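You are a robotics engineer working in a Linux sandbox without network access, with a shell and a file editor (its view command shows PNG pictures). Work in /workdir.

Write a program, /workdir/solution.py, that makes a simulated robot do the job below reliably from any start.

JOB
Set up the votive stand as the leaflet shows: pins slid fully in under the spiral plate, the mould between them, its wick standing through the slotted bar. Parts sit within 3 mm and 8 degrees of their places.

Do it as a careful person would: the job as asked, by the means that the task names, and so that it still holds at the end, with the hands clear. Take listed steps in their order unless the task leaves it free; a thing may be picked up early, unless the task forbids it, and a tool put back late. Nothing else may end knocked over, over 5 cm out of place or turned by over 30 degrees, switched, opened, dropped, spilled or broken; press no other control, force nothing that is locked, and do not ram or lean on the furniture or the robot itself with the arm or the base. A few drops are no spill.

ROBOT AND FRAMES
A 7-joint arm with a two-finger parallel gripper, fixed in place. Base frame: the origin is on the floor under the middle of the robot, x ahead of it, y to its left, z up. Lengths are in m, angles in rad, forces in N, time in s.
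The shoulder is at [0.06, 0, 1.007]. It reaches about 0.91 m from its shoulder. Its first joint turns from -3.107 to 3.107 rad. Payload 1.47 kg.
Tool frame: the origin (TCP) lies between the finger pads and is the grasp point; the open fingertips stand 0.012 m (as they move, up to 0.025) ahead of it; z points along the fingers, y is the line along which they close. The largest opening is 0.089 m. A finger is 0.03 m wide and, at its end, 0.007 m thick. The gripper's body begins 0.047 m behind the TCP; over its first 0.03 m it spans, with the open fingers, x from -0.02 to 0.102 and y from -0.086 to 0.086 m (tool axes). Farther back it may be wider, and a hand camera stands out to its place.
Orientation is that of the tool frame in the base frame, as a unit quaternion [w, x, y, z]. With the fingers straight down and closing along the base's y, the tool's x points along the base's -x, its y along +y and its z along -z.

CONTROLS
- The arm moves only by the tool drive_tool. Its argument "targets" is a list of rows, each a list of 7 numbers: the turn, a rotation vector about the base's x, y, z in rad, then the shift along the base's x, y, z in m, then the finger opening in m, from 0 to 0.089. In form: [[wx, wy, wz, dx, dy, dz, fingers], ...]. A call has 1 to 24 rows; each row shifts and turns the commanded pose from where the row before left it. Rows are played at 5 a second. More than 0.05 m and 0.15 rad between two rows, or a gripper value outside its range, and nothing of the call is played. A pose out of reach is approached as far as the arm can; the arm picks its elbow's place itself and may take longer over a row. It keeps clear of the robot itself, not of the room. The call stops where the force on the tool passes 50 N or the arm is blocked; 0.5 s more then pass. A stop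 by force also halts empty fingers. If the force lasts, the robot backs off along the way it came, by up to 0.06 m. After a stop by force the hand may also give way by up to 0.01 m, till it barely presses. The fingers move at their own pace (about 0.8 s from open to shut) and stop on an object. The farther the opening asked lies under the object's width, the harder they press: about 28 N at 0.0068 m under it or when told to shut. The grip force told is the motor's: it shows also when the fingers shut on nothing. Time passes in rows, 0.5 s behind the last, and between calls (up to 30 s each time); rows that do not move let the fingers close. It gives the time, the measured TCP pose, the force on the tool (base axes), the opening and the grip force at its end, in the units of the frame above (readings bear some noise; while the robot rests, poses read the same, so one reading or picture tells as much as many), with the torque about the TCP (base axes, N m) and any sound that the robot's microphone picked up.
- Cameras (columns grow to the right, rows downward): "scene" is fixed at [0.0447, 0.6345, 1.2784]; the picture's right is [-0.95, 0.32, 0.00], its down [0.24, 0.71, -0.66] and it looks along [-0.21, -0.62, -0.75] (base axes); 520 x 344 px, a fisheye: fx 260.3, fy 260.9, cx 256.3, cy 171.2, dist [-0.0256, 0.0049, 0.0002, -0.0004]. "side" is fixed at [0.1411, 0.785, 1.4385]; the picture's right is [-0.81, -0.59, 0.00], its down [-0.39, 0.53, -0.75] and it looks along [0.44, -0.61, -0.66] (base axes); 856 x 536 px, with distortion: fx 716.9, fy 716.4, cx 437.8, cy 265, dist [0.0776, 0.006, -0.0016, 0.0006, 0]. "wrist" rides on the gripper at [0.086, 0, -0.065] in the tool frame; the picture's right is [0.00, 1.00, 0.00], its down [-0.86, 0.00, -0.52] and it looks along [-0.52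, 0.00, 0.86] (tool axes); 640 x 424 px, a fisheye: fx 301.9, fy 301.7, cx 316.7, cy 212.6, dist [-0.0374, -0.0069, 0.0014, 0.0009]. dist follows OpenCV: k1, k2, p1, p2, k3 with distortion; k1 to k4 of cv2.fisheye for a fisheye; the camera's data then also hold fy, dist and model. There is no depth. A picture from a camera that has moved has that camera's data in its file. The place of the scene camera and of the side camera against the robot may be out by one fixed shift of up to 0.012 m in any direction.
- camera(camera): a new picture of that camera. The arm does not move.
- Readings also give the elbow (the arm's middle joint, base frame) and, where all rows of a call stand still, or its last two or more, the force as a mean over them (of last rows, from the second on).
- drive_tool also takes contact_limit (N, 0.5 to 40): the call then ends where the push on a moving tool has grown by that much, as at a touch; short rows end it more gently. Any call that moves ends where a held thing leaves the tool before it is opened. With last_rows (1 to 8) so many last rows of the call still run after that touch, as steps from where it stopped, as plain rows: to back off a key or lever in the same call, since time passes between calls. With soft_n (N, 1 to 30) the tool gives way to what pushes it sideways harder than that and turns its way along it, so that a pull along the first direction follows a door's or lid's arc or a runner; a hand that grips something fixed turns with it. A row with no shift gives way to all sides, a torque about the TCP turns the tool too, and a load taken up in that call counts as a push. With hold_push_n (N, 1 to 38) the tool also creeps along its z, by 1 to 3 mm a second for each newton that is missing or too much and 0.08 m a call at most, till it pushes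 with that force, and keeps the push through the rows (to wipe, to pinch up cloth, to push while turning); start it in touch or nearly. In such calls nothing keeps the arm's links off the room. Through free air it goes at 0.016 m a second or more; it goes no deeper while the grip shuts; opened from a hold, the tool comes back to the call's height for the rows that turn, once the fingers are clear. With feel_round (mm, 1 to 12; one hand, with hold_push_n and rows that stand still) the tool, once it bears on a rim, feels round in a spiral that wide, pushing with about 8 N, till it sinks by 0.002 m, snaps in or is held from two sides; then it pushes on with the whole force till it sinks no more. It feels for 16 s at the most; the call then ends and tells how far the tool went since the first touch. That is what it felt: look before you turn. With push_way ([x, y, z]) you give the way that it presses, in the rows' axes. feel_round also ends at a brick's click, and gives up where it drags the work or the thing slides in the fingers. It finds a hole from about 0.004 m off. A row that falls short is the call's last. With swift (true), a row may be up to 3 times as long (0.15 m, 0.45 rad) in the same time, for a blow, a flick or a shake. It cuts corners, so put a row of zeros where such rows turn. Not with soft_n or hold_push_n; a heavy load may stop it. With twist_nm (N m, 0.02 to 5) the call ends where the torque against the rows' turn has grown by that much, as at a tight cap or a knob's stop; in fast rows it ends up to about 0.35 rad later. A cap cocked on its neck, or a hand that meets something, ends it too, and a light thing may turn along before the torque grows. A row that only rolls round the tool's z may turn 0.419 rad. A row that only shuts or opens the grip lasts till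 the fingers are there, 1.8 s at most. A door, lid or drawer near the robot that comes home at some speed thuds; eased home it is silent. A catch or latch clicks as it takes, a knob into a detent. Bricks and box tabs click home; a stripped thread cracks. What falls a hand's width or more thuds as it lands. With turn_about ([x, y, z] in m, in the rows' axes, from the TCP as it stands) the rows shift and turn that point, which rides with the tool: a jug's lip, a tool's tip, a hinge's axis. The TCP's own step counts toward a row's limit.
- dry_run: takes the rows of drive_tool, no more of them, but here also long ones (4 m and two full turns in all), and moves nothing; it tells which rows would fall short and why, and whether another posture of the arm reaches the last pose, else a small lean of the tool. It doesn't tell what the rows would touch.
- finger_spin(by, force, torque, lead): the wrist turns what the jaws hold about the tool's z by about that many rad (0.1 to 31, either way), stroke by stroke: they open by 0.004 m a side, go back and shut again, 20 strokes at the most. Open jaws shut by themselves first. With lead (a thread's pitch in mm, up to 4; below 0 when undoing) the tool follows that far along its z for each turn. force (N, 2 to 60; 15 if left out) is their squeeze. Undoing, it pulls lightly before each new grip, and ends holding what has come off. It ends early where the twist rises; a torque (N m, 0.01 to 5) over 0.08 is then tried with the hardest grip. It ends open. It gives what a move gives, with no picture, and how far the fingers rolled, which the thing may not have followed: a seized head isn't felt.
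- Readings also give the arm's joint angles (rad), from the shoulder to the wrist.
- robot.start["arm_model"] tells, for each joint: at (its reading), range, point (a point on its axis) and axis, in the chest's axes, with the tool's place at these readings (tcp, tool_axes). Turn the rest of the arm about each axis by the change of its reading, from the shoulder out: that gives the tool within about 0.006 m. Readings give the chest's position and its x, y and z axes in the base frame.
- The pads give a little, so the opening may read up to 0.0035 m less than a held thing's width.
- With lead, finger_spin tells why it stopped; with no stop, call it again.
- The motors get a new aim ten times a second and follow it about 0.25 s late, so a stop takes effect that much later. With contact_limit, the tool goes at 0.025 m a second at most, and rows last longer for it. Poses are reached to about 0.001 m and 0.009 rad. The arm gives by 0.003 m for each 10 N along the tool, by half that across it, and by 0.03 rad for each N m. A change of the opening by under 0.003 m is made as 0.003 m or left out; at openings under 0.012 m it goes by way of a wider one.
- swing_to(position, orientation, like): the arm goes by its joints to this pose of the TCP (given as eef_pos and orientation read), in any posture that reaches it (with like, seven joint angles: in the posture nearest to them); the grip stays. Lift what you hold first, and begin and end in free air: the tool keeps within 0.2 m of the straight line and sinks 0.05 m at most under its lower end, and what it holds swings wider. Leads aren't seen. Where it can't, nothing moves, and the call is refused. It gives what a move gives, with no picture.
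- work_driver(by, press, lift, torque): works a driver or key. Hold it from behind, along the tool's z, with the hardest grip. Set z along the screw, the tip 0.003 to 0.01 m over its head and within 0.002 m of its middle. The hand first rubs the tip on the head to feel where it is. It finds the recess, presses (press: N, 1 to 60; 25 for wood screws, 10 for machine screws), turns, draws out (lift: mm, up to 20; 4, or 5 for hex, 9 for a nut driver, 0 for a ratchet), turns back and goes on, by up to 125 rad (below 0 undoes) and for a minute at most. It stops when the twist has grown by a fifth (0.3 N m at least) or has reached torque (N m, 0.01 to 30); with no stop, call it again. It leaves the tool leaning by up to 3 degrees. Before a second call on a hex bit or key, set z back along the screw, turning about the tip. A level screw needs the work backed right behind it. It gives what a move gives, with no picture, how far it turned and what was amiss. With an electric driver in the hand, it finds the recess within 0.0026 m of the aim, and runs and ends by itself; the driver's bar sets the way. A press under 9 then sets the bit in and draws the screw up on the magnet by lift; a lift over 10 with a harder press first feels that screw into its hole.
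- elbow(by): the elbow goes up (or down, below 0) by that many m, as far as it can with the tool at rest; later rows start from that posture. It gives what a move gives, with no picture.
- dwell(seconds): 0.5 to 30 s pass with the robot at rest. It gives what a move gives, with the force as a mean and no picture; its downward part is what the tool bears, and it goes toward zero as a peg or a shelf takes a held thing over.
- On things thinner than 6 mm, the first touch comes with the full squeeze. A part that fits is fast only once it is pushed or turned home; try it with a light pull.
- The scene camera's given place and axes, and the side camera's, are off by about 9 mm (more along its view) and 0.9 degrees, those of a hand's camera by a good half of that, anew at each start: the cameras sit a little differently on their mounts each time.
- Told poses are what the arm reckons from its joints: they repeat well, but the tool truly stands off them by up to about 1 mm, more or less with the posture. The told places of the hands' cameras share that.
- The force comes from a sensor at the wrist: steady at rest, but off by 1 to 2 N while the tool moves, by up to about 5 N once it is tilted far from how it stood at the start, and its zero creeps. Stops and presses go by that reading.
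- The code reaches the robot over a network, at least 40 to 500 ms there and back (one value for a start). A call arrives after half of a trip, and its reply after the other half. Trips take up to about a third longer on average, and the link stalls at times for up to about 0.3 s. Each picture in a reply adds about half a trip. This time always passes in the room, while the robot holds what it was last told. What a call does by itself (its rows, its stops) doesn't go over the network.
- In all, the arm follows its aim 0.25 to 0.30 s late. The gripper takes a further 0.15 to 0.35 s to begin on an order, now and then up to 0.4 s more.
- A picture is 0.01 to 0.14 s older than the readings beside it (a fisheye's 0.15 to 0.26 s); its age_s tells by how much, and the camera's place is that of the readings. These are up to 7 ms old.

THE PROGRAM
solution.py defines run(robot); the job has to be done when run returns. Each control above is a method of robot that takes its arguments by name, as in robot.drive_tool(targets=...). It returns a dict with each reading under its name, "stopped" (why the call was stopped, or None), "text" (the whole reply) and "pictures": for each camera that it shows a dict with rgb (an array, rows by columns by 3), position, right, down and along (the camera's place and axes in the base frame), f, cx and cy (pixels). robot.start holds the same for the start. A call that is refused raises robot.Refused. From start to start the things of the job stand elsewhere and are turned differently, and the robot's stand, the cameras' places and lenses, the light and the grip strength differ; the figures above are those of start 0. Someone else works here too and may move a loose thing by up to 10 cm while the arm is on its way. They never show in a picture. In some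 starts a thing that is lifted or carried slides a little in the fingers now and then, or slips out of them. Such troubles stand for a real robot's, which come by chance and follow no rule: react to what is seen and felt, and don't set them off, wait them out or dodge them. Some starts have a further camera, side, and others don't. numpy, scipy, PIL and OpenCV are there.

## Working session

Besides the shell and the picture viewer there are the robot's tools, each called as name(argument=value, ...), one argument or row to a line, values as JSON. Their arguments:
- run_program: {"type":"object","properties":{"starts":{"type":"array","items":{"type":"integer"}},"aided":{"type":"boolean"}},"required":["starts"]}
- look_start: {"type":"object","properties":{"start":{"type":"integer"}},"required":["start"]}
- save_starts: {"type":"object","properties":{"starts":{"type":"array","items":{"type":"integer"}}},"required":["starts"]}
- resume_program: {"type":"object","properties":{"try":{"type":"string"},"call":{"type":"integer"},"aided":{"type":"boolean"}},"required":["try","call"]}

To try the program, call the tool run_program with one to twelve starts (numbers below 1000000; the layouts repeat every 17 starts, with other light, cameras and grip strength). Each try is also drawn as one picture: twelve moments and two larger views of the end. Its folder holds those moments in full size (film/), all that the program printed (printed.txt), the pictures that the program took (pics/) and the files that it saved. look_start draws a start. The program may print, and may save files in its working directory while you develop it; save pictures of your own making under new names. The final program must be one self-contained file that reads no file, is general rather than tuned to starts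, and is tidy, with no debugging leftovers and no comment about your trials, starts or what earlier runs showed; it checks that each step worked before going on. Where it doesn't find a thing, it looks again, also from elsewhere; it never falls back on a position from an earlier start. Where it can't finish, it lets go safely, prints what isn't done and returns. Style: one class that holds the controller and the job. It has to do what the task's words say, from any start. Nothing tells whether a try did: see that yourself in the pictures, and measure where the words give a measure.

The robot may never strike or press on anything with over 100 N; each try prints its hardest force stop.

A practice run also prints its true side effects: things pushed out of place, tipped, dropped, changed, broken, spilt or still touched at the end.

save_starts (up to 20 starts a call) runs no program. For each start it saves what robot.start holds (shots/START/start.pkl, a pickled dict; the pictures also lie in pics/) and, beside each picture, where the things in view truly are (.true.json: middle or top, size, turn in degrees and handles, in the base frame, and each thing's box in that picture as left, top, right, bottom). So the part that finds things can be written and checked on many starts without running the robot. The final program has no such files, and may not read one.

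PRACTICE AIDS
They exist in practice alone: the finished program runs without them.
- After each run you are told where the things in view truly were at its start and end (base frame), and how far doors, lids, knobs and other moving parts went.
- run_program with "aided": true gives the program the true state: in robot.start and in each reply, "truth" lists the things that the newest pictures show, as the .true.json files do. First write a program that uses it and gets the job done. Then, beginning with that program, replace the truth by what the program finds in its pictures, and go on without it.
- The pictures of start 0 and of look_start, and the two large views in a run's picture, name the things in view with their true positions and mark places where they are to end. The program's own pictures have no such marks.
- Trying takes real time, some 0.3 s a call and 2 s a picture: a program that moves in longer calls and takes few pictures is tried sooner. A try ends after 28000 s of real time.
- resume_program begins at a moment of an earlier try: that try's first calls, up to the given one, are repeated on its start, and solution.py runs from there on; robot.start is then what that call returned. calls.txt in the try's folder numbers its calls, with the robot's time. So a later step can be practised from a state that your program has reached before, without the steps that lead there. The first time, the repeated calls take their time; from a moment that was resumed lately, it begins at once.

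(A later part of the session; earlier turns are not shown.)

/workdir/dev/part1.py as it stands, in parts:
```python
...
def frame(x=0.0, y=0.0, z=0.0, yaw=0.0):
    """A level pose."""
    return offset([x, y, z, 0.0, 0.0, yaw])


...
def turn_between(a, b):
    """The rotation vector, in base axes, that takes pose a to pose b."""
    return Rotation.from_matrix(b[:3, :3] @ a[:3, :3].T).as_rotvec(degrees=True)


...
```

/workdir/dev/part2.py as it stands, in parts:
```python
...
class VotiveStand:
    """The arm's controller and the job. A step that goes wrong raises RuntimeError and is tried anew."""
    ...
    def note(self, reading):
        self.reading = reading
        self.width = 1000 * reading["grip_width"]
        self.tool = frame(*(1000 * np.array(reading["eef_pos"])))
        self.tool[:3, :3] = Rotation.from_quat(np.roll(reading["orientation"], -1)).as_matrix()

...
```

```bash
cd /workdir; cut -c1-260 runs/006_start14/printed.txt | head -150; tail -12 runs/006_start14/calls.txt | cut -c1-300
```

```text
[   6.6] set_fingers 22.0 -> 22.1 force 0.0 F [0.3, 0.1, 1.2] 
[   6.6] unfold [-0.056, -0.187, 0.569, 2.428, -0.586, 0.377, 1.028] 
[   7.7] look 1 (508.60,230.30,966.20 yaw 0.0 lean 36.1) w 22.1 F [0.3, -0.1, 1.3]
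[   7.7]    refine base [1] (588.00,152.00,720.00 yaw 90.0 lean 0.0) -> (587.96,151.94,720.00 yaw 89.7 lean 0.0) support 0.90
[   7.7]    refine base [1] (587.96,151.94,720.00 yaw 89.7 lean 0.0) -> (588.90,150.49,713.28 yaw 89.7 lean 0.0) support 1.00
[  11.8] look 2 (550.00,138.70,848.50 yaw 15.8 lean 31.0) w 22.1 F [0.2, 0.1, 1.0]
[  11.8]    refine base [2] (587.40,150.49,713.28 yaw -90.3 lean 0.0) -> (588.00,150.50,713.93 yaw -90.3 lean 0.2) support 0.98
[  16.6] look 3 (606.50,115.40,849.00 yaw 116.1 lean 30.9) w 22.1 F [-0.1, -0.1, -0.2]
[  16.6]    refine base [3] (587.40,151.99,713.28 yaw -90.3 lean 0.0) -> (586.75,151.55,713.89 yaw -90.4 lean 0.2) support 0.99
[  19.5] look 4 (572.90,181.80,850.40 yaw 116.1 lean 0.3) w 22.1 F [0.5, -0.4, 0.1]
[  19.5]    refine base [4] (587.40,148.99,713.28 yaw -90.3 lean 0.0) -> (587.71,149.22,714.17 yaw -90.4 lean 0.5) support 0.99
[  24.1] look 5 (623.20,160.20,850.30 yaw 15.7 lean 0.5) w 22.1 F [0.0, -0.2, 0.8]
[  24.1]    refine base [5] (584.40,148.99,713.28 yaw -90.3 lean 0.0) -> (585.25,149.64,713.79 yaw -90.5 lean 0.3) support 1.00
[  28.7] look 6 (592.70,114.80,850.50 yaw -84.0 lean 0.2) w 22.1 F [0.5, -0.5, 0.9]
[  28.7]    refine base [6] (585.90,151.99,713.28 yaw -90.3 lean 0.0) -> (586.39,151.84,713.71 yaw -90.5 lean 0.4) support 1.00
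[  32.3] look 7 (584.60,190.40,848.60 yaw -84.0 lean 30.8) w 22.1 F [0.7, -0.7, 0.9]
[  32.3]    refine base [7] (585.90,148.99,713.28 yaw -90.3 lean 0.0) -> (586.43,149.17,713.83 yaw -90.3 lean 0.6) support 1.00
[  32.3] calibrate mount [-1.78 -0.74 -4.8 ] [-0.47  0.36 -0.35] base (586.82,150.36,718.72 yaw -89.9 lean 0.0) 
[  37.8] look 8 (480.10,79.90,965.10 yaw -0.1 lean 36.0) w 22.1 F [0.0, 0.2, 1.4]
[  40.7] look 9 (480.10,300.20,965.60 yaw -0.1 lean 36.0) w 22.1 F [0.5, -0.5, 1.5]
[  40.7] survey wick(672.07,25.49,722.72 yaw -85.7 lean 0.0) bar(672.25,-85.05,730.72 yaw 90.2 lean 0.0) plate(438.55,-41.66,718.72 yaw 108.4 lean 0.0) mould(658.47,286.03,718.72 yaw 59.0 lean 0.0) pin(464.25,269.21,718.72 yaw 111.6 lean 0.0) pin(460.23,308.78
[  40.7] plan pin pick (436.67,225.43,757.49 yaw 5.8 lean 0.0) place (618.62,150.39,761.49 yaw 0.1 lean 0.0) 
[  45.8] set_fingers 22.0 -> 22.1 force 0.0 F [0.1, -0.4, 1.3] 
[  49.9] look 10 (437.00,224.80,808.70 yaw 5.7 lean 0.3) w 22.1 F [0.2, -0.3, 0.7]
[  49.9]    refine pin [10] (436.67,225.43,718.72 yaw 95.8 lean 0.0) -> (436.67,225.06,718.72 yaw 93.3 lean 0.0) support 1.00
[  52.0] look 11 (437.50,225.10,783.20 yaw 3.6 lean 0.4) w 22.1 F [-0.1, -0.4, 0.6]
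[  52.0]    refine pin [11] (436.67,225.06,718.72 yaw 93.3 lean 0.0) -> (436.29,224.78,718.72 yaw 93.2 lean 0.0) support 1.00
[  54.6] settle miss [-0.02  0.33  0.31] turn [-0.35  0.11  0.39] 
[  56.8] drive {'contact_limit': 4} -> (436.90,225.10,757.60 yaw 3.4 lean 0.4) miss [ 0.6 -0.1  0.1] None F [-0.2, -0.3, 0.5] w 22.1  
[  58.4] set_fingers 0.0 -> 8.0 force 27.9 F [-0.4, -0.4, 0.6] 
[  60.7] look 12 (436.40,225.00,771.00 yaw 3.4 lean 0.4) w 8.0 F [0.0, -0.7, -0.1]
[  60.7]    refine pin [12] (436.89,224.68,732.22 yaw 93.2 lean 0.0) -> (436.62,224.86,732.22 yaw 93.5 lean 0.2) support 0.91
[  66.6] look 13 (621.60,150.10,775.70 yaw -0.2 lean 0.2) w 8.0 F [0.0, -0.3, 0.8]
[  66.6]    refine pin [13] (621.89,150.02,736.92 yaw 89.8 lean 0.2) -> (622.49,150.05,736.88 yaw 89.8 lean 0.2) support 0.96
[  66.6]    refine base [13] (586.82,150.36,718.72 yaw -89.9 lean 0.0) -> (587.03,150.13,718.72 yaw -90.0 lean 0.0) support 0.90
[  68.3] settle miss [ 0.   -0.05  0.16] turn [ 0.01  0.37 -0.05] 
[  71.3] drive {'contact_limit': 2.5} -> (621.80,150.60,760.50 yaw -0.1 lean 0.3) miss [0.7 0.4 2. ] stopped in row 11: the force on the tool changed by as much as was asked; the commanded pose now lies on the row's line, as far along as the tool got F [-0.1, 
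[  71.3] lower touched True height 2.97 
[  73.5] drive {'contact_limit': 3} -> (617.30,150.40,760.20 yaw -0.1 lean 0.4) miss [-0.5 -0.2 -0.3] None F [0.0, -0.4, 0.7] w 8.0  
[  74.6] look 14 (617.40,150.40,760.20 yaw -0.1 lean 0.4) w 8.0 F [0.0, -0.7, 0.3]
[  76.1] set_fingers 18.0 -> 17.7 force 0.1 F [0.1, -0.6, 0.6] 
[  78.6] look 15 (617.40,150.20,790.30 yaw -0.1 lean 0.4) w 17.7 F [0.1, -0.2, 0.9]
[  83.2] look 16 (480.30,80.40,965.20 yaw 0.1 lean 35.9) w 17.7 F [-0.1, 0.3, 1.5]
[  86.2] look 17 (480.40,300.00,965.80 yaw 0.2 lean 35.9) w 17.7 F [0.5, 0.0, 1.3]
[  86.2] survey wick(671.88,25.16,722.72 yaw -85.3 lean 0.0) bar(672.08,-85.26,730.72 yaw 90.2 lean 0.0) plate(438.26,-41.92,718.72 yaw 108.7 lean 0.0) mould(658.39,285.84,718.72 yaw 59.0 lean 0.0) pin(463.91,269.44,718.72 yaw -158.7 lean 0.0) pin(460.05,308.6
[  86.2] plan pin pick (463.91,269.44,757.49 yaw 111.3 lean 0.0) place (586.85,118.56,761.49 yaw 90.1 lean 0.0) 
[  91.1] set_fingers 22.0 -> 21.6 force 0.1 F [0.4, 0.0, 1.3] 
[  97.6] look 18 (464.50,269.10,807.20 yaw 111.5 lean 0.1) w 21.6 F [-0.2, -0.4, 0.5]
[  97.6]    refine pin [18] (464.91,268.44,718.72 yaw -158.7 lean 0.0) -> (464.74,268.32,718.72 yaw -157.8 lean 0.0) support 1.00
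[  99.8] look 19 (464.40,267.70,783.40 yaw 112.0 lean 0.2) w 21.6 F [-0.1, -0.6, 0.2]
[  99.8]    refine pin [19] (464.74,268.32,718.72 yaw -157.8 lean 0.0) -> (464.96,268.49,718.72 yaw -157.2 lean 0.0) support 1.00
[ 102.4] settle miss [-0.07  0.08 -0.19] turn [-0.48  0.73  0.2 ] 
[ 104.6] drive {'contact_limit': 4} -> (465.30,269.20,757.50 yaw 113.0 lean 0.7) miss [0.2 0.5 0. ] None F [-0.1, -0.5, 0.6] w 21.6  
[ 106.0] set_fingers 0.0 -> 8.0 force 27.9 F [-0.4, -0.7, 0.5] 
[ 108.2] look 20 (464.80,269.00,771.20 yaw 113.0 lean 0.7) w 8.0 F [-0.1, -0.2, 0.1]
[ 108.2]    refine pin [20] (464.56,268.29,732.42 yaw -157.2 lean 0.0) -> (464.97,268.22,732.40 yaw -157.5 lean 0.3) support 0.85
[ 113.9] look 21 (587.50,116.30,775.00 yaw 90.6 lean 0.9) w 8.0 F [0.0, -0.4, 0.0]
[ 113.9]    refine pin [21] (587.23,115.81,736.19 yaw -179.8 lean 0.2) -> (587.09,115.48,736.18 yaw -178.9 lean 0.3) support 0.84
[ 113.9]    refine base [21] (586.82,150.36,718.72 yaw -89.9 lean 0.0) -> (587.04,150.29,718.72 yaw -89.9 lean 0.0) support 0.97
[ 118.0] settle miss [-0.24 -1.02  0.07] turn [-0.41  0.18 -0.18] 
[ 120.8] drive {'contact_limit': 2.5} -> (587.60,116.20,760.40 yaw 89.5 lean 0.9) miss [0.3 0.8 1.9] stopped in row 11: the force on the tool changed by as much as was asked; the commanded pose now lies on the row's line, as far along as the tool got F [0.1, -
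[ 120.8] lower touched True height 2.86 
[ 123.3] drive {'contact_limit': 3} -> (587.60,118.10,760.40 yaw 89.6 lean 0.9) miss [ 0.  -2.1  0. ] stopped in row 8: the force on the tool changed by as much as was asked; the commanded pose now lies on the row's line, as far along as the tool got F [0.1, -
[ 124.3] look 22 (587.60,118.10,760.40 yaw 89.6 lean 0.9) w 8.0 F [0.0, -0.9, 0.3]
[ 125.8] set_fingers 18.0 -> 17.7 force 0.0 F [0.1, -0.5, 0.4] 
[ 128.4] look 23 (587.30,118.10,790.20 yaw 89.6 lean 0.9) w 17.7 F [0.4, -0.4, 0.0]
[ 134.4] look 24 (481.40,80.10,965.20 yaw 0.1 lean 35.6) w 17.7 F [0.1, -0.3, 1.4]
[ 137.3] look 25 (480.50,300.00,965.00 yaw -0.0 lean 36.3) w 17.7 F [0.0, 0.0, 1.5]
[ 137.3] survey wick(672.26,25.16,722.72 yaw -87.2 lean 0.0) bar(672.41,-85.16,730.72 yaw 90.2 lean 0.0) plate(438.47,-41.92,718.72 yaw 108.5 lean 0.0) mould(658.69,285.91,718.72 yaw 47.7 lean 0.0) pin(460.15,308.83,718.72 yaw 118.3 lean 0.0) leaflet (835.79,2
[ 137.3] plan pin pick (460.15,308.83,757.49 yaw 28.3 lean 0.0) place (586.79,182.16,761.49 yaw 90.1 lean 0.0) 
[ 142.3] set_fingers 22.0 -> 21.6 force 0.0 F [-0.2, -0.2, 1.2] 
[ 147.0] look 26 (459.10,309.10,807.40 yaw 28.5 lean 0.4) w 21.6 F [0.4, 0.0, 0.5]
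[ 147.0]    refine pin [26] (460.15,307.83,718.72 yaw 118.3 lean 0.0) -> (460.16,307.95,718.72 yaw 119.7 lean 0.0) support 1.00
[ 149.1] look 27 (459.90,307.90,783.40 yaw 29.5 lean 0.2) w 21.6 F [-0.1, 0.0, 0.2]
[ 149.1]    refine pin [27] (460.16,307.95,718.72 yaw 119.7 lean 0.0) -> (460.22,308.20,718.72 yaw 119.9 lean 0.0) support 1.00
[ 152.5] settle miss [-0.06 -0.05 -0.29] turn [0.55 0.15 0.18] 
[ 154.7] drive {'contact_limit': 4} -> (460.50,307.90,757.00 yaw 30.1 lean 0.6) miss [ 0.3 -0.1 -0.5] None F [-0.1, -0.3, 0.3] w 21.6  
[ 156.3] set_fingers 0.0 -> 8.0 force 28.2 F [-0.2, -0.2, 0.5] 
[ 158.6] look 28 (460.60,307.90,771.50 yaw 30.1 lean 0.6) w 8.0 F [-0.3, -0.4, 0.2]
[ 158.6]    refine pin [28] (460.32,308.20,733.22 yaw 119.9 lean 0.0) -> (459.83,307.76,733.24 yaw 120.4 lean 0.3) support 0.89
[ 160.9] !! drive raised the arm stopped: stopped in row 5: the held thing left the tool; the commanded pose is now the measured one
Traceback (most recent call last):
  File "solution.py", line 938, in run
    try: job.run()
         ~~~~~~~^^
  File "solution.py", line 874, in run
    self.fit(step)
    ~~~~~~~~^^^^^^
  File "solution.py", line 863, in fit
    seat = getattr(self, "put_" + name)(PLACES[step] @ spin)
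  File "solution.py", line 820, in put_pin
    entry = self.approach(frame(*(3 * outward)) @ place, 14)
  File "solution.py", line 809, in approach
    self.travel(frame(z=height) @ self.base @ place @ inv(self.held.pose))
    ~~~~~~~~~~~^^^^^^^^^^^^^^^^^^^^^^^^^^^^^^^^^^^^^^^^^^^^^^^^^^^^^^^^^^^
  File "solution.py", line 613, in travel
    self.drive(pose, pace)
    ~~~~~~~~~~^^^^^^^^^^^^
  File "solution.py", line 919, in g
    try: r = f(self, *a, **k)
             ~^^^^^^^^^^^^^^^
  File "solution.py", line 550, in drive
    raise RuntimeError(f"the arm stopped: {self.reading['stopped']}")
RuntimeError: the arm stopped: stopped in row 5: the held thing left the tool; the commanded pose is now the measured one

cpu 13.061855123
118 149.2 s camera
119 150.1 s drive_tool
120 150.9 s drive_tool
121 151.7 s drive_tool
122 152.5 s drive_tool
123 154.7 s drive_tool
124 156.3 s drive_tool
125 157.5 s drive_tool
126 158.6 s dwell
127 158.6 s camera
128 159.5 s drive_tool
129 160.9 s drive_tool
```

View /workdir/runs/006_start14/film.png

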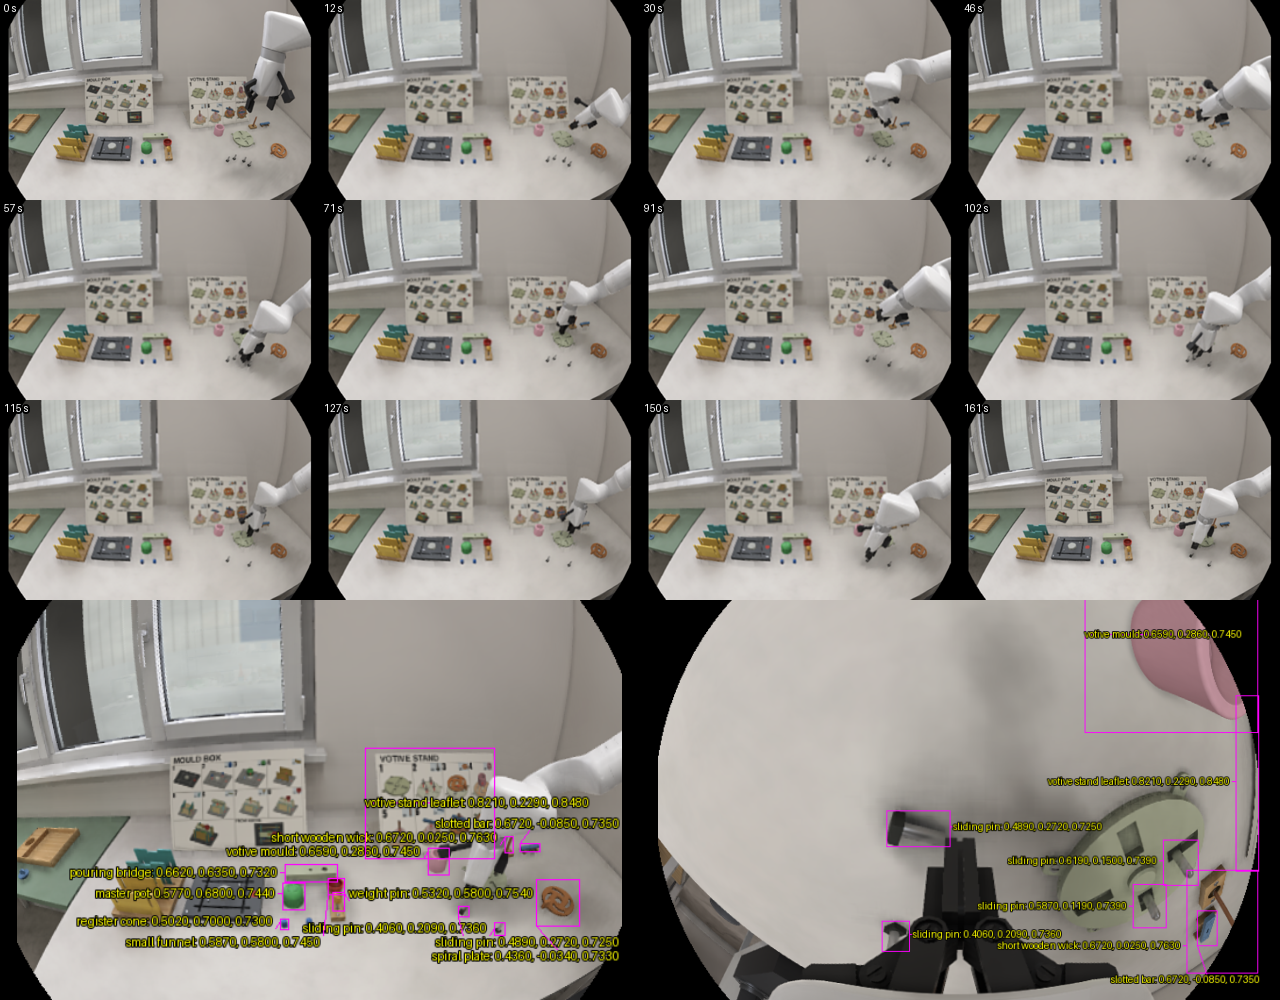

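```bash
cd /workdir; cut -c1-220 runs/005_start14/printed.txt | head -70; cut -c1-200 runs/004_start14/printed.txt | head -70
```

```text
move [0.52 0.1  0.9 ] 90 0 err [ 0.5 -0.3 -1. ] [-0.16  0.32 -0.08] None 3.2 [0.5, -0.3, 0.4] 0.02
move [0.55 0.1  0.8 ] 10 0 err [-0.4  0.1  0.7] [-0.22 -0.13  0.21] None 6.0 [-0.1, -0.7, 0.5] 0.02
y steps
  gx   0.1   0.1   0.2   0.2   0.2   0.2   0.1   0.1   0.1   0.4   0.4   0.2   0.3   0.2   0.0   0.1   0.1   0.1   0.0   0.1
  cy   0.3   0.7   1.1   1.4   1.8   2.1   2.4   2.8   3.1   3.5   3.1   2.8   2.4   2.1   1.7   1.4   1.0   0.7   0.3  -0.0
  gy  -0.1   0.0   1.2   1.1   1.1   2.2   2.1   2.1   2.1   3.2   3.1   2.0   2.1   2.1   1.5   1.0   1.0   1.0  -0.2   0.0
  gz  -0.1  -0.1   0.0  -0.1  -0.1  -0.1  -0.2  -0.2  -0.2   0.1   0.0  -0.1   0.0  -0.1   0.0  -0.2  -0.2  -0.2  -0.1   0.0
y fine with z
  gx   0.2   0.0   0.2   0.4   0.1   0.1   0.3   0.0   0.1   0.0   0.2   0.1   0.1   0.0   0.3   0.2   0.2   0.1   0.3   0.1
  cy   0.2   0.4   0.6   0.8   1.0   1.2   1.4   1.6   1.8   2.0   1.8   1.6   1.4   1.2   1.0   0.8   0.6   0.4   0.2  -0.0
  gy   0.1   0.1  -0.1   0.9   0.8   0.8   0.9   2.2   2.1   1.9   1.9   0.9   1.0   1.3   0.9   0.8   0.8  -0.2   0.0   0.0
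  cz   1.0   2.0   3.0   4.0   5.0   6.0   7.0   8.0   9.0  10.0   9.0   8.0   7.0   6.0   5.0   4.0   3.0   2.0   1.0   0.0
  gz   1.1   1.5   2.1   4.0   4.8   5.8   5.9   7.3   8.2   9.3   8.2   7.0   7.1   5.1   4.4   4.3   3.4   1.3   0.4  -0.8
y fine with z bump
  gx  -0.2  -0.2   0.1   0.0   0.3   0.3   0.3   0.2   0.3   0.3   0.2   0.4   0.3   0.2   0.2   0.2
  cy   0.1   0.3   0.4   0.6   0.7   0.9   1.0   1.2   1.3   1.5   1.6   1.8   1.9   2.1   2.2   2.4
  gy  -0.1  -0.2  -0.1   0.6   0.6   0.5   0.5   0.5   0.5   0.4   0.5   0.7   0.7   1.5   1.5   1.5
  gz  -0.4  -0.4  -0.1  -0.4  -0.4  -0.5  -0.7  -0.4  -0.5  -0.4  -0.6   0.0  -0.2  -0.7  -0.6  -0.6
contact
  gx   0.0   0.1   0.1   0.0  -0.2  -0.3  -0.3   0.0  -0.1   0.0   0.0   0.1
  cy   2.5   2.7   2.8   3.0   3.1   3.3   3.4   3.6   3.7   3.9   4.0   4.2
  gy   1.7   1.4   1.5   1.5   1.5   1.5   2.6   2.3   2.3   2.5   2.4   2.3
  cz  -1.0  -2.0  -3.0  -4.0  -5.0  -6.0  -7.0  -8.0  -9.0 -10.0 -11.0 -12.0
  gz  -1.5  -2.6  -3.8  -4.8  -5.9  -5.9  -6.8  -8.8  -8.8 -10.7 -11.8 -12.7
soft
  gx   0.1   0.0   0.1   0.2   0.2   0.2   0.5   0.2   0.5   0.7   0.7  -0.2
  cy   4.3   4.5   4.6   4.8   4.9   5.1   5.2   5.4   5.5   5.7   5.8   6.0
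  gy   2.3   2.4   2.5   3.8   3.6   3.5   3.5   3.6   3.6   3.6   3.6   3.6
  cz -11.0 -10.0  -9.0  -8.0  -7.0  -6.0  -5.0  -4.0  -3.0  -2.0  -1.0   0.0
  gz -11.8 -10.7  -9.6  -8.5  -7.5  -6.3  -5.4  -4.4  -3.4  -2.0  -0.9   0.3
time: 83.8
eef_pos: [0.5493, 0.1047, 0.8009]
orientation: [0.002, 0.996, 0.088, 0.002]
ft_force: [0.0, -0.6, 0.6]
ft_torque: [0.09, 0.0, -0.01]
grip_width: 0.02
gripper_force: 0.0
joint angles: [0.515, 0.361, -0.311, 2.115, 0.166, 0.686, -0.082]
elbow: [0.1991, 0.0598, 1.263]
chest position: [0.0, -0.0001, 1.0069]
chest axes: [[1.0, 0.0, 0.0], [0.0, 1.0, 0.0], [0.0, 0.0, 1.0]]
swing
  gx  -0.2  -0.2  -0.2  -0.2  -0.2  -0.3  -0.2  -0.3
  cy   3.6   3.8   3.9   4.1   4.2   4.4   4.5   4.7
  gy   3.6   3.6   3.6   3.6   3.6   4.9   4.6   4.6
  gz   0.0   0.0   0.0   0.0   0.0   0.1   0.2   0.2
swing then down
  cx  -0.2   0.0  -0.2   0.0  -0.2   0.0  -0.2   0.0  -0.2   0.0  -0.2   0.0
  gx   0.1  -0.3   0.3   0.0   0.5   0.0   0.3   0.0   0.2  -0.3  -0.2  -0.3
  cy   3.6   6.0   3.8   6.0   3.9   6.0   4.1   6.0   4.2   6.0   4.4   6.0
  gy   3.3   3.5   3.4   3.2   4.1   3.6   3.7   3.9   3.7   3.8   5.0   4.9
  cz   0.3   7.0   0.3  14.0   0.3  21.0   0.3  28.0   0.3  35.0   0.3  42.0
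  gz   0.7  -2.7   0.7  -2.9   0.6  -3.0   0.8  -2.8   0.8  -3.3   0.7  -2.8
move [0.52 0.1  0.9 ] 90 0 err [ 0.3 -0.6 -0.7] [-0.16  0.   -0.08] None 3.4 [0.1, -0.3, 0.2] 0.02
move [0.52 0.1  0.78] 10 0 err [-0.4  1.   0. ] [ 0.02 -0.23 -0.02] None 6.2 [0.6, -0.2, 0.9] 0.02
cmd [0. 0. 0.] [0. 0. 0.] got [0.  0.3 0.2] [-0.    0.    0.11] [0.8, -0.6, 1.0] None 7.0
cmd [0. 0. 0.] [0. 0. 0.] got [0.  0.3 0.2] [-0.    0.    0.11] [0.7, -0.7, 1.1] None 7.8
axis 3
cmd [0.2 0.  0. ] [0. 0. 0.] got [0.  0.3 0.2] [-0.    0.    0.11] [0.7, -0.5, 1.1] None 8.6
cmd [0.4 0.  0. ] [0. 0. 0.] got [1.  0.4 0.2] [-0.    0.    0.11] [0.4, -0.5, 0.4] None 9.4
cmd [0.6 0.  0. ] [0. 0. 0.] got [0.9 0.4 0.2] [-0.    0.    0.11] [0.7, -0.4, 0.8] None 10.3
cmd [0.8 0.  0. ] [0. 0. 0.] got [0.9 0.4 0.2] [-0.    0.    0.11] [0.5, -0.3, 0.6] None 11.1
cmd [0.6 0.  0. ] [0. 0. 0.] got [0.9 0.4 0.2] [-0.    0.    0.11] [0.6, -0.4, 0.4] None 11.9
cmd [0.4 0.  0. ] [0. 0. 0.] got [0.9 0.4 0.2] [-0.    0.    0.11] [0.6, -0.5, 0.5] None 12.7
cmd [0.2 0.  0. ] [0. 0. 0.] got [0.9 0.4 0.2] [-0.    0.    0.11] [0.6, -0.3, 0.6] None 13.5
cmd [0. 0. 0.] [0. 0. 0.] got [0.9 0.4 0.2] [-0.    0.    0.11] [0.6, -0.3, 0.5] None 14.3
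axis 4
cmd [0.  0.2 0. ] [0. 0. 0.] got [0.9 0.4 0.2] [-0.    0.    0.11] [0.6, -0.2, 0.4] None 15.1
cmd [0.  0.4 0. ] [0. 0. 0.] got [0.9 0.4 0.2] [-0.    0.    0.11] [0.5, -0.6, 0.7] None 15.9
cmd [0.  0.6 0. ] [0. 0. 0.] got [0.9 0.4 0.2] [-0.    0.    0.11] [0.5, -0.5, 0.5] None 16.7
cmd [0.  0.8 0. ] [0. 0. 0.] got [0.  1.3 0.2] [-0.    0.    0.11] [0.2, -0.6, 1.0] None 17.5
cmd [0.  0.6 0. ] [0. 0. 0.] got [0.1 1.2 0.3] [-0.    0.    0.11] [0.3, -0.7, 0.9] None 18.3
cmd [0.  0.4 0. ] [0. 0. 0.] got [-0.1  0.   0.2] [-0.    0.    0.11] [-0.2, -0.1, 0.5] None 19.1
cmd [0.  0.2 0. ] [0. 0. 0.] got [0.  0.1 0.2] [-0.    0.    0.11] [-0.2, -0.3, 0.6] None 19.9
cmd [0. 0. 0.] [0. 0. 0.] got [0.  0.1 0.2] [-0.    0.    0.11] [-0.2, -0.4, 0.6] None 20.7
axis 5
cmd [0.  0.  0.2] [0. 0. 0.] got [0.  0.1 0.2] [-0.    0.    0.11] [-0.2, -0.3, 0.5] None 21.5
cmd [0.  0.  0.4] [0. 0. 0.] got [0.  0.3 1.3] [-0.    0.    0.11] [0.0, -0.2, 0.4] None 22.3
cmd [0.  0.  0.6] [0. 0. 0.] got [0.  0.3 1.2] [-0.    0.    0.11] [0.1, -0.2, 0.4] None 23.1
cmd [0.  0.  0.8] [0. 0. 0.] got [0.  0.3 1.2] [-0.    0.    0.11] [0.2, -0.3, 0.2] None 23.9
cmd [0.  0.  0.6] [0. 0. 0.] got [0.  0.3 1.2] [-0.    0.    0.11] [0.0, -0.1, 0.4] None 24.7
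cmd [0.  0.  0.4] [0. 0. 0.] got [0.  0.3 1.2] [-0.    0.    0.11] [0.1, -0.3, 0.4] None 25.6
cmd [0.  0.  0.2] [0. 0. 0.] got [0.  0.3 1.2] [-0.    0.    0.11] [0.0, -0.1, 0.3] None 26.4
cmd [0. 0. 0.] [0. 0. 0.] got [0.1 0.3 0.2] [-0.    0.    0.11] [0.5, -0.4, 0.5] None 27.2
axis 0
cmd [0. 0. 0.] [0.11 0.   0.  ] got [0.1 0.3 0.2] [-0.    0.    0.11] [0.2, -0.3, 0.6] None 28.0
cmd [0. 0. 0.] [0.23 0.   0.  ] got [0.1 0.3 0.2] [-0.    0.    0.11] [0.4, -0.4, 0.5] None 28.8
cmd [0. 0. 0.] [0.34 0.   0.  ] got [-0.1  0.4  0.1] [ 0.58 -0.06  0.12] [0.1, -0.1, 0.8] None 29.6
cmd [0. 0. 0.] [0.46 0.   0.  ] got [0.1 0.1 0.3] [ 0.58 -0.06  0.12] [-0.1, -0.3, 0.7] None 30.4
cmd [0. 0. 0.] [0.34 0.   0.  ] got [0.1 0.2 0.2] [ 0.58 -0.06  0.12] [0.0, -0.3, 0.3] None 31.2
cmd [0. 0. 0.] [0.23 0.   0.  ] got [0.1 0.2 0.2] [ 0.58 -0.06  0.12] [0.1, -0.2, 0.6] None 32.0
cmd [0. 0. 0.] [0.11 0.   0.  ] got [0.2 0.1 0.3] [-0.    0.    0.11] [0.2, -0.4, 0.5] None 32.8
cmd [0. 0. 0.] [0. 0. 0.] got [0.1 0.2 0.2] [-0.    0.    0.11] [0.0, -0.6, 0.5] None 33.6
axis 2
cmd [0. 0. 0.] [0.   0.   0.11] got [0.1 0.3 0.2] [-0.    0.    0.11] [-0.1, -0.6, 0.3] None 34.4
cmd [0. 0. 0.] [0.   0.   0.23] got [0.1 0.2 0.2] [-0.    0.    0.11] [0.1, -0.5, 0.1] None 35.2
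cmd [0. 0. 0.] [0.   0.   0.34] got [0.1 0.2 0.2] [-0.    0.    0.11] [-0.2, -0.6, 0.4] None 36.0
cmd [0. 0. 0.] [0.   0.   0.46] got [0.1 0.2 0.2] [ 0.01 -0.11  0.57] [-0.1, -0.7, 0.6] None 36.8
cmd [0. 0. 0.] [0.   0.   0.34] got [0.1 0.2 0.3] [ 0.01 -0.11  0.57] [-0.1, -0.5, 0.7] None 37.6
cmd [0. 0. 0.] [0.   0.   0.23] got [0.1 0.2 0.2] [ 0.01 -0.11  0.57] [-0.1, -0.6, 0.8] None 38.4
cmd [0. 0. 0.] [0.   0.   0.11] got [0.1 0.2 0.3] [ 0.01 -0.11  0.11] [0.2, -0.5, 0.5] None 39.2
cmd [0. 0. 0.] [0. 0. 0.] got [0.1 0.2 0.2] [ 0.01 -0.11  0.11] [-0.3, -0.5, 0.6] None 40.0
big
cmd [0. 0. 5.] [0. 0. 0.] got [-0.2  0.   5.9] [ 0.01 -0.11  0.11] [0.1, -0.2, 0.7] None 40.9
cmd [0. 0. 5.] [0. 0. 0.] got [-0.2  0.   5.8] [ 0.01 -0.11  0.11] [0.0, -0.1, 0.5] None 41.9
cmd [0. 0. 0.] [0. 0. 0.] got [0.2 0.3 0.5] [ 0.01 -0.11  0.11] [0.3, -0.5, 0.6] None 42.7
cmd [0. 0. 0.] [0. 0. 0.] got [0.1 0.3 0.6] [ 0.01 -0.11  0.11] [0.1, -0.4, 0.8] None 43.7
cmd [ 0.  0. 20.] [0. 0. 0.] got [ 0.1  0.1 20. ] [ 0.01 -0.11  0.11] [0.3, -0.6, 0.6] None 44.5
cmd [ 0.  0. 20.] [0. 0. 0.] got [ 0.5  0.  20.9] [ 0.01 -0.11  0.11] [-0.3, -0.1, 0.5] None 45.5
cmd [0. 0. 0.] [0. 0. 0.] got [ 0.5 -0.1  0.3] [0. 0. 0.] [-0.3, -0.1, 0.2] None 46.3
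cmd [0. 0. 0.] [0. 0. 0.] got [0.4 0.1 0.5] [ 0.01 -0.11  0.11] [-0.1, -0.2, 0.4] None 47.3
touch
cmd [  0.   0. -20.] [0. 0. 0.] got [  0.9   0.2 -19.5] [-0.    0.    0.11] [-0.1, -0.7, 0.5] None 48.1
cmd [  0.   0. -44.] [0. 0. 0.] got [  1.    0.1 -25. ] [ 0.01 -0.11  0.11] [0.2, -0.4, 0.9] stopped in row 8: the force on the tool changed by as much as was asked; the commanded pose now lies on the
time: 50.3
eef_pos: [0.5206, 0.1011, 0.755]
orientation: [0.0, 0.996, 0.088, 0.003]
ft_force: [0.2, -0.4, 0.9]
ft_torque: [0.07, 0.03, -0.01]
grip_width: 0.02
gripper_force: 0.1
joint angles: [0.504, 0.393, -0.278, 2.239, 0.209, 0.527, -0.112]
elbow: [0.2059, 0.0639, 1.2579]
```

```bash
cd /workdir; cat > /tmp/exp.py <<'E'

def run(robot):
    j = VotiveStand(robot)
    def eul(T): 
        e = Rotation.from_matrix(T[:3,:3]@np.diag([1.,-1,-1])).as_euler('ZYX',degrees=True); return np.round(e,2)
    def mk(p,e):
        T=frame(*p); T[:3,:3]=Rotation.from_euler('ZYX',e,degrees=True).as_matrix()@np.diag([1.,-1,-1]); return T
    aim=[None]
    def swing(T):
        j.note(robot.swing_to(position=(T[:3,3]/1000).tolist(),orientation=np.roll(Rotation.from_matrix(T[:3,:3]).as_quat(),1).tolist(),like=[0.3,0.2,0,2.2,0,0.8,0])); aim[0]=T
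        print('swing',T[:3,3],eul(T),'->',np.round(j.tool[:3,3]-T[:3,3],1),eul(j.tool),j.reading['joint angles'])
    def go(T,n=1,show=True):
        rows=[[*(np.radians(turn_between(aim[0],T))/n).round(4).tolist(),*((T[:3,3]-aim[0][:3,3])/1000/n).round(4).tolist(),0.02]]*n
        j.note(robot.drive_tool(targets=rows)); aim[0]=T
        a=j.tool.copy(); j.note(robot.dwell(seconds=0.5))
        print('go',np.round(T[:3,3],1),eul(T),'->',np.round(a[:3,3]-T[:3,3],1),np.round(j.tool[:3,3]-T[:3,3],1),eul(j.tool), np.round(Rotation.from_matrix(j.tool[:3,:3]).as_rotvec(degrees=True),2))
    P=np.array([560.,200,860])
    swing(mk(P,[45,-20,0]))
    for k in range(3):
        for i in list(range(1,9))+[0]:
            e=np.array([45,-20,0.]); e[k]+=0.15*i; go(mk(P,e))
    swing(mk(P,[90,0,0]))
    for k in range(3):
        for i in list(range(1,9))+[0]:
            e=np.array([90,0,0.]); e[k]+=0.15*i; go(mk(P,e))
    rng=np.random.default_rng(0)
    for i in range(14):
        p=P+np.r_[rng.integers(-1,2,2),0]; e=np.array([90,0,0.])+0.5*rng.integers(-1,2,3)
        go(mk(p,e)); go(mk(p-[0,0,3],e),3)
E
cat dev/part1.py dev/part2.py /tmp/exp.py > solution.py
```

```text
(no output)
```

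run_program(
  starts=[14],
  aided=true,
)

```text
start 14: the program ran to its end; ended at 164 s after 166 calls; force stops 0; side effects: none; picture: runs/007_start14/film.png
truly, at the start (base frame, m): sliding pin middle [0.465, 0.269, 0.736], turned -68.0 degrees; sliding pin middle [0.406, 0.209, 0.736], turned -178.0 degrees; sliding pin middle [0.437, 0.225, 0.736], turned -176.0 degrees; sliding pin middle [0.461, 0.308, 0.736], turned -60.0 degrees; spiral plate middle [0.436, -0.034, 0.733], turned 108.0 degrees; votive mould middle [0.659, 0.286, 0.745], turned 82.0 degrees; short wooden wick middle [0.672, 0.025, 0.763], turned -90.0 degrees; slotted bar middle [0.672, -0.085, 0.735], turned -90.0 degrees; weight pin middle [0.532, 0.58, 0.754], turned 90.0 degrees
truly, at the end (base frame, m): sliding pin middle [0.465, 0.269, 0.736], turned -68.0 degrees; sliding pin middle [0.406, 0.209, 0.736], turned -178.0 degrees; sliding pin middle [0.437, 0.225, 0.736], turned -176.0 degrees; sliding pin middle [0.461, 0.308, 0.736], turned -60.0 degrees; spiral plate middle [0.436, -0.034, 0.733], turned 108.0 degrees; votive mould middle [0.659, 0.286, 0.745], turned 82.0 degrees; short wooden wick middle [0.672, 0.025, 0.763], turned -90.0 degrees; slotted bar middle [0.672, -0.085, 0.735], turned -90.0 degrees; votive stand leaflet middle [0.821, 0.229, 0.848], turned -87.0 degrees; weight pin middle [0.532, 0.58, 0.754], turned 90.0 degrees; small funnel middle [0.587, 0.58, 0.745], turned 90.0 degrees
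0.  0.6] [90.08  0.16  0.49] [-127.03 -127.21    0.72]
go [559. 201. 860.] [90.5 -0.5 -0. ] -> [ 0.2 -0.2 -0.6] [ 0.2  0.  -0.6] [90.65 -0.32 -0.  ] [-126.4  -127.83   -0.36]
go [559. 201. 857.] [90.5 -0.5 -0. ] -> [0.4 0.  0.4] [0.5 0.  0.7] [90.65 -0.32 -0.  ] [-126.4  -127.83   -0.36]
go [561. 200. 860.] [89.5  0.5  0.5] -> [-0.6 -0.1 -0.2] [-0.4  0.2  0.1] [89.68  0.57  0.4 ] [127.56 126.84  -1.08]
go [561. 200. 857.] [89.5  0.5  0.5] -> [-0.4  0.3 -0.8] [-0.3  0.3 -0.5] [89.68  0.57  0.4 ] [127.56 126.84  -1.08]
go [561. 199. 860.] [89.5  0.5 -0.5] -> [-0.2 -0.3  0.3] [-0.2 -0.3  0.3] [89.67  0.57 -0.41] [127.15 126.43  -0.18]
go [561. 199. 857.] [89.5  0.5 -0.5] -> [ 0.  -0.5 -0.3] [ 0.1 -0.5 -0.1] [89.59  0.57 -0.41] [127.24 126.34  -0.18]
go [560. 199. 860.] [89.5  0.   0. ] -> [ 0.1 -0.4  0.1] [ 0.2 -0.2  0. ] [8.968e+01 8.000e-02 8.000e-02] [127.64 126.92  -0.18]
go [560. 199. 857.] [89.5  0.   0. ] -> [ 0.  -0.3 -0.2] [ 0.1 -0.4  0.1] [8.968e+01 8.000e-02 8.000e-02] [127.64 126.92  -0.18]
go [560. 199. 860.] [89.5 -0.5 -0.5] -> [-0.1 -0.6  0.2] [ 0.  -0.5  0.3] [89.68 -0.41 -0.4 ] [127.64 126.92   0.9 ]
go [560. 199. 857.] [89.5 -0.5 -0.5] -> [ 0.1 -0.2  0. ] [ 0.2 -0.2  0.1] [89.68 -0.41 -0.4 ] [127.64 126.92   0.9 ]
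go [561. 200. 860.] [90.  -0.5  0. ] -> [ 0.4 -0.3  0.6] [ 0.2 -0.4  0.3] [ 9.016e+01 -4.100e-01  8.000e-02] [-126.86 -127.22   -0.36]
go [561. 200. 857.] [90.  -0.5  0. ] -> [ 0.3 -0.3  0.3] [ 0.4 -0.3  0.3] [ 9.016e+01 -4.100e-01  8.000e-02] [-126.86 -127.22   -0.36]
go [561. 200. 860.] [90.   0.5  0.5] -> [ 0.3 -0.2 -0.1] [0.2 0.2 0.1] [90.17  0.57  0.73] [-127.01 -127.37    1.44]
go [561. 200. 857.] [90.   0.5  0.5] -> [ 0.2  0.1 -0.3] [ 0.3  0.2 -0.1] [90.17  0.57  0.73] [-127.01 -127.37    1.44]
go [561. 200. 860.] [90.5  0.5  0. ] -> [0.5 0.2 0. ] [ 0.4  0.3 -0.3] [90.65  0.57  0.25] [126.39 127.83  -0.9 ]
go [561. 200. 857.] [90.5  0.5  0. ] -> [ 0.5  0.2 -0.7] [ 0.6  0.3 -0.4] [9.065e+01 5.700e-01 8.000e-02] [126.31 127.75  -0.72]
go [561. 201. 860.] [90.5  0.   0.5] -> [-0.3  0.3 -0.1] [-0.1  0.3  0.1] [ 9.065e+01 -9.000e-02  7.300e-01] [-126.15 -127.59    0.72]
go [561. 201. 857.] [90.5  0.   0.5] -> [ 0.   0.1 -0.2] [0.1 0.1 0. ] [ 9.065e+01 -9.000e-02  7.300e-01] [-126.15 -127.59    0.72]
go [559. 200. 860.] [90.5  0.5  0. ] -> [-0.3 -0.5  0.1] [-0.3 -0.3  0. ] [90.65  0.4   0.25] [126.48 127.91  -0.72]
go [559. 200. 857.] [90.5  0.5  0. ] -> [-0.1 -0.2 -0.2] [ 0.  -0.2  0. ] [90.65  0.4   0.25] [126.48 127.91  -0.72]
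```

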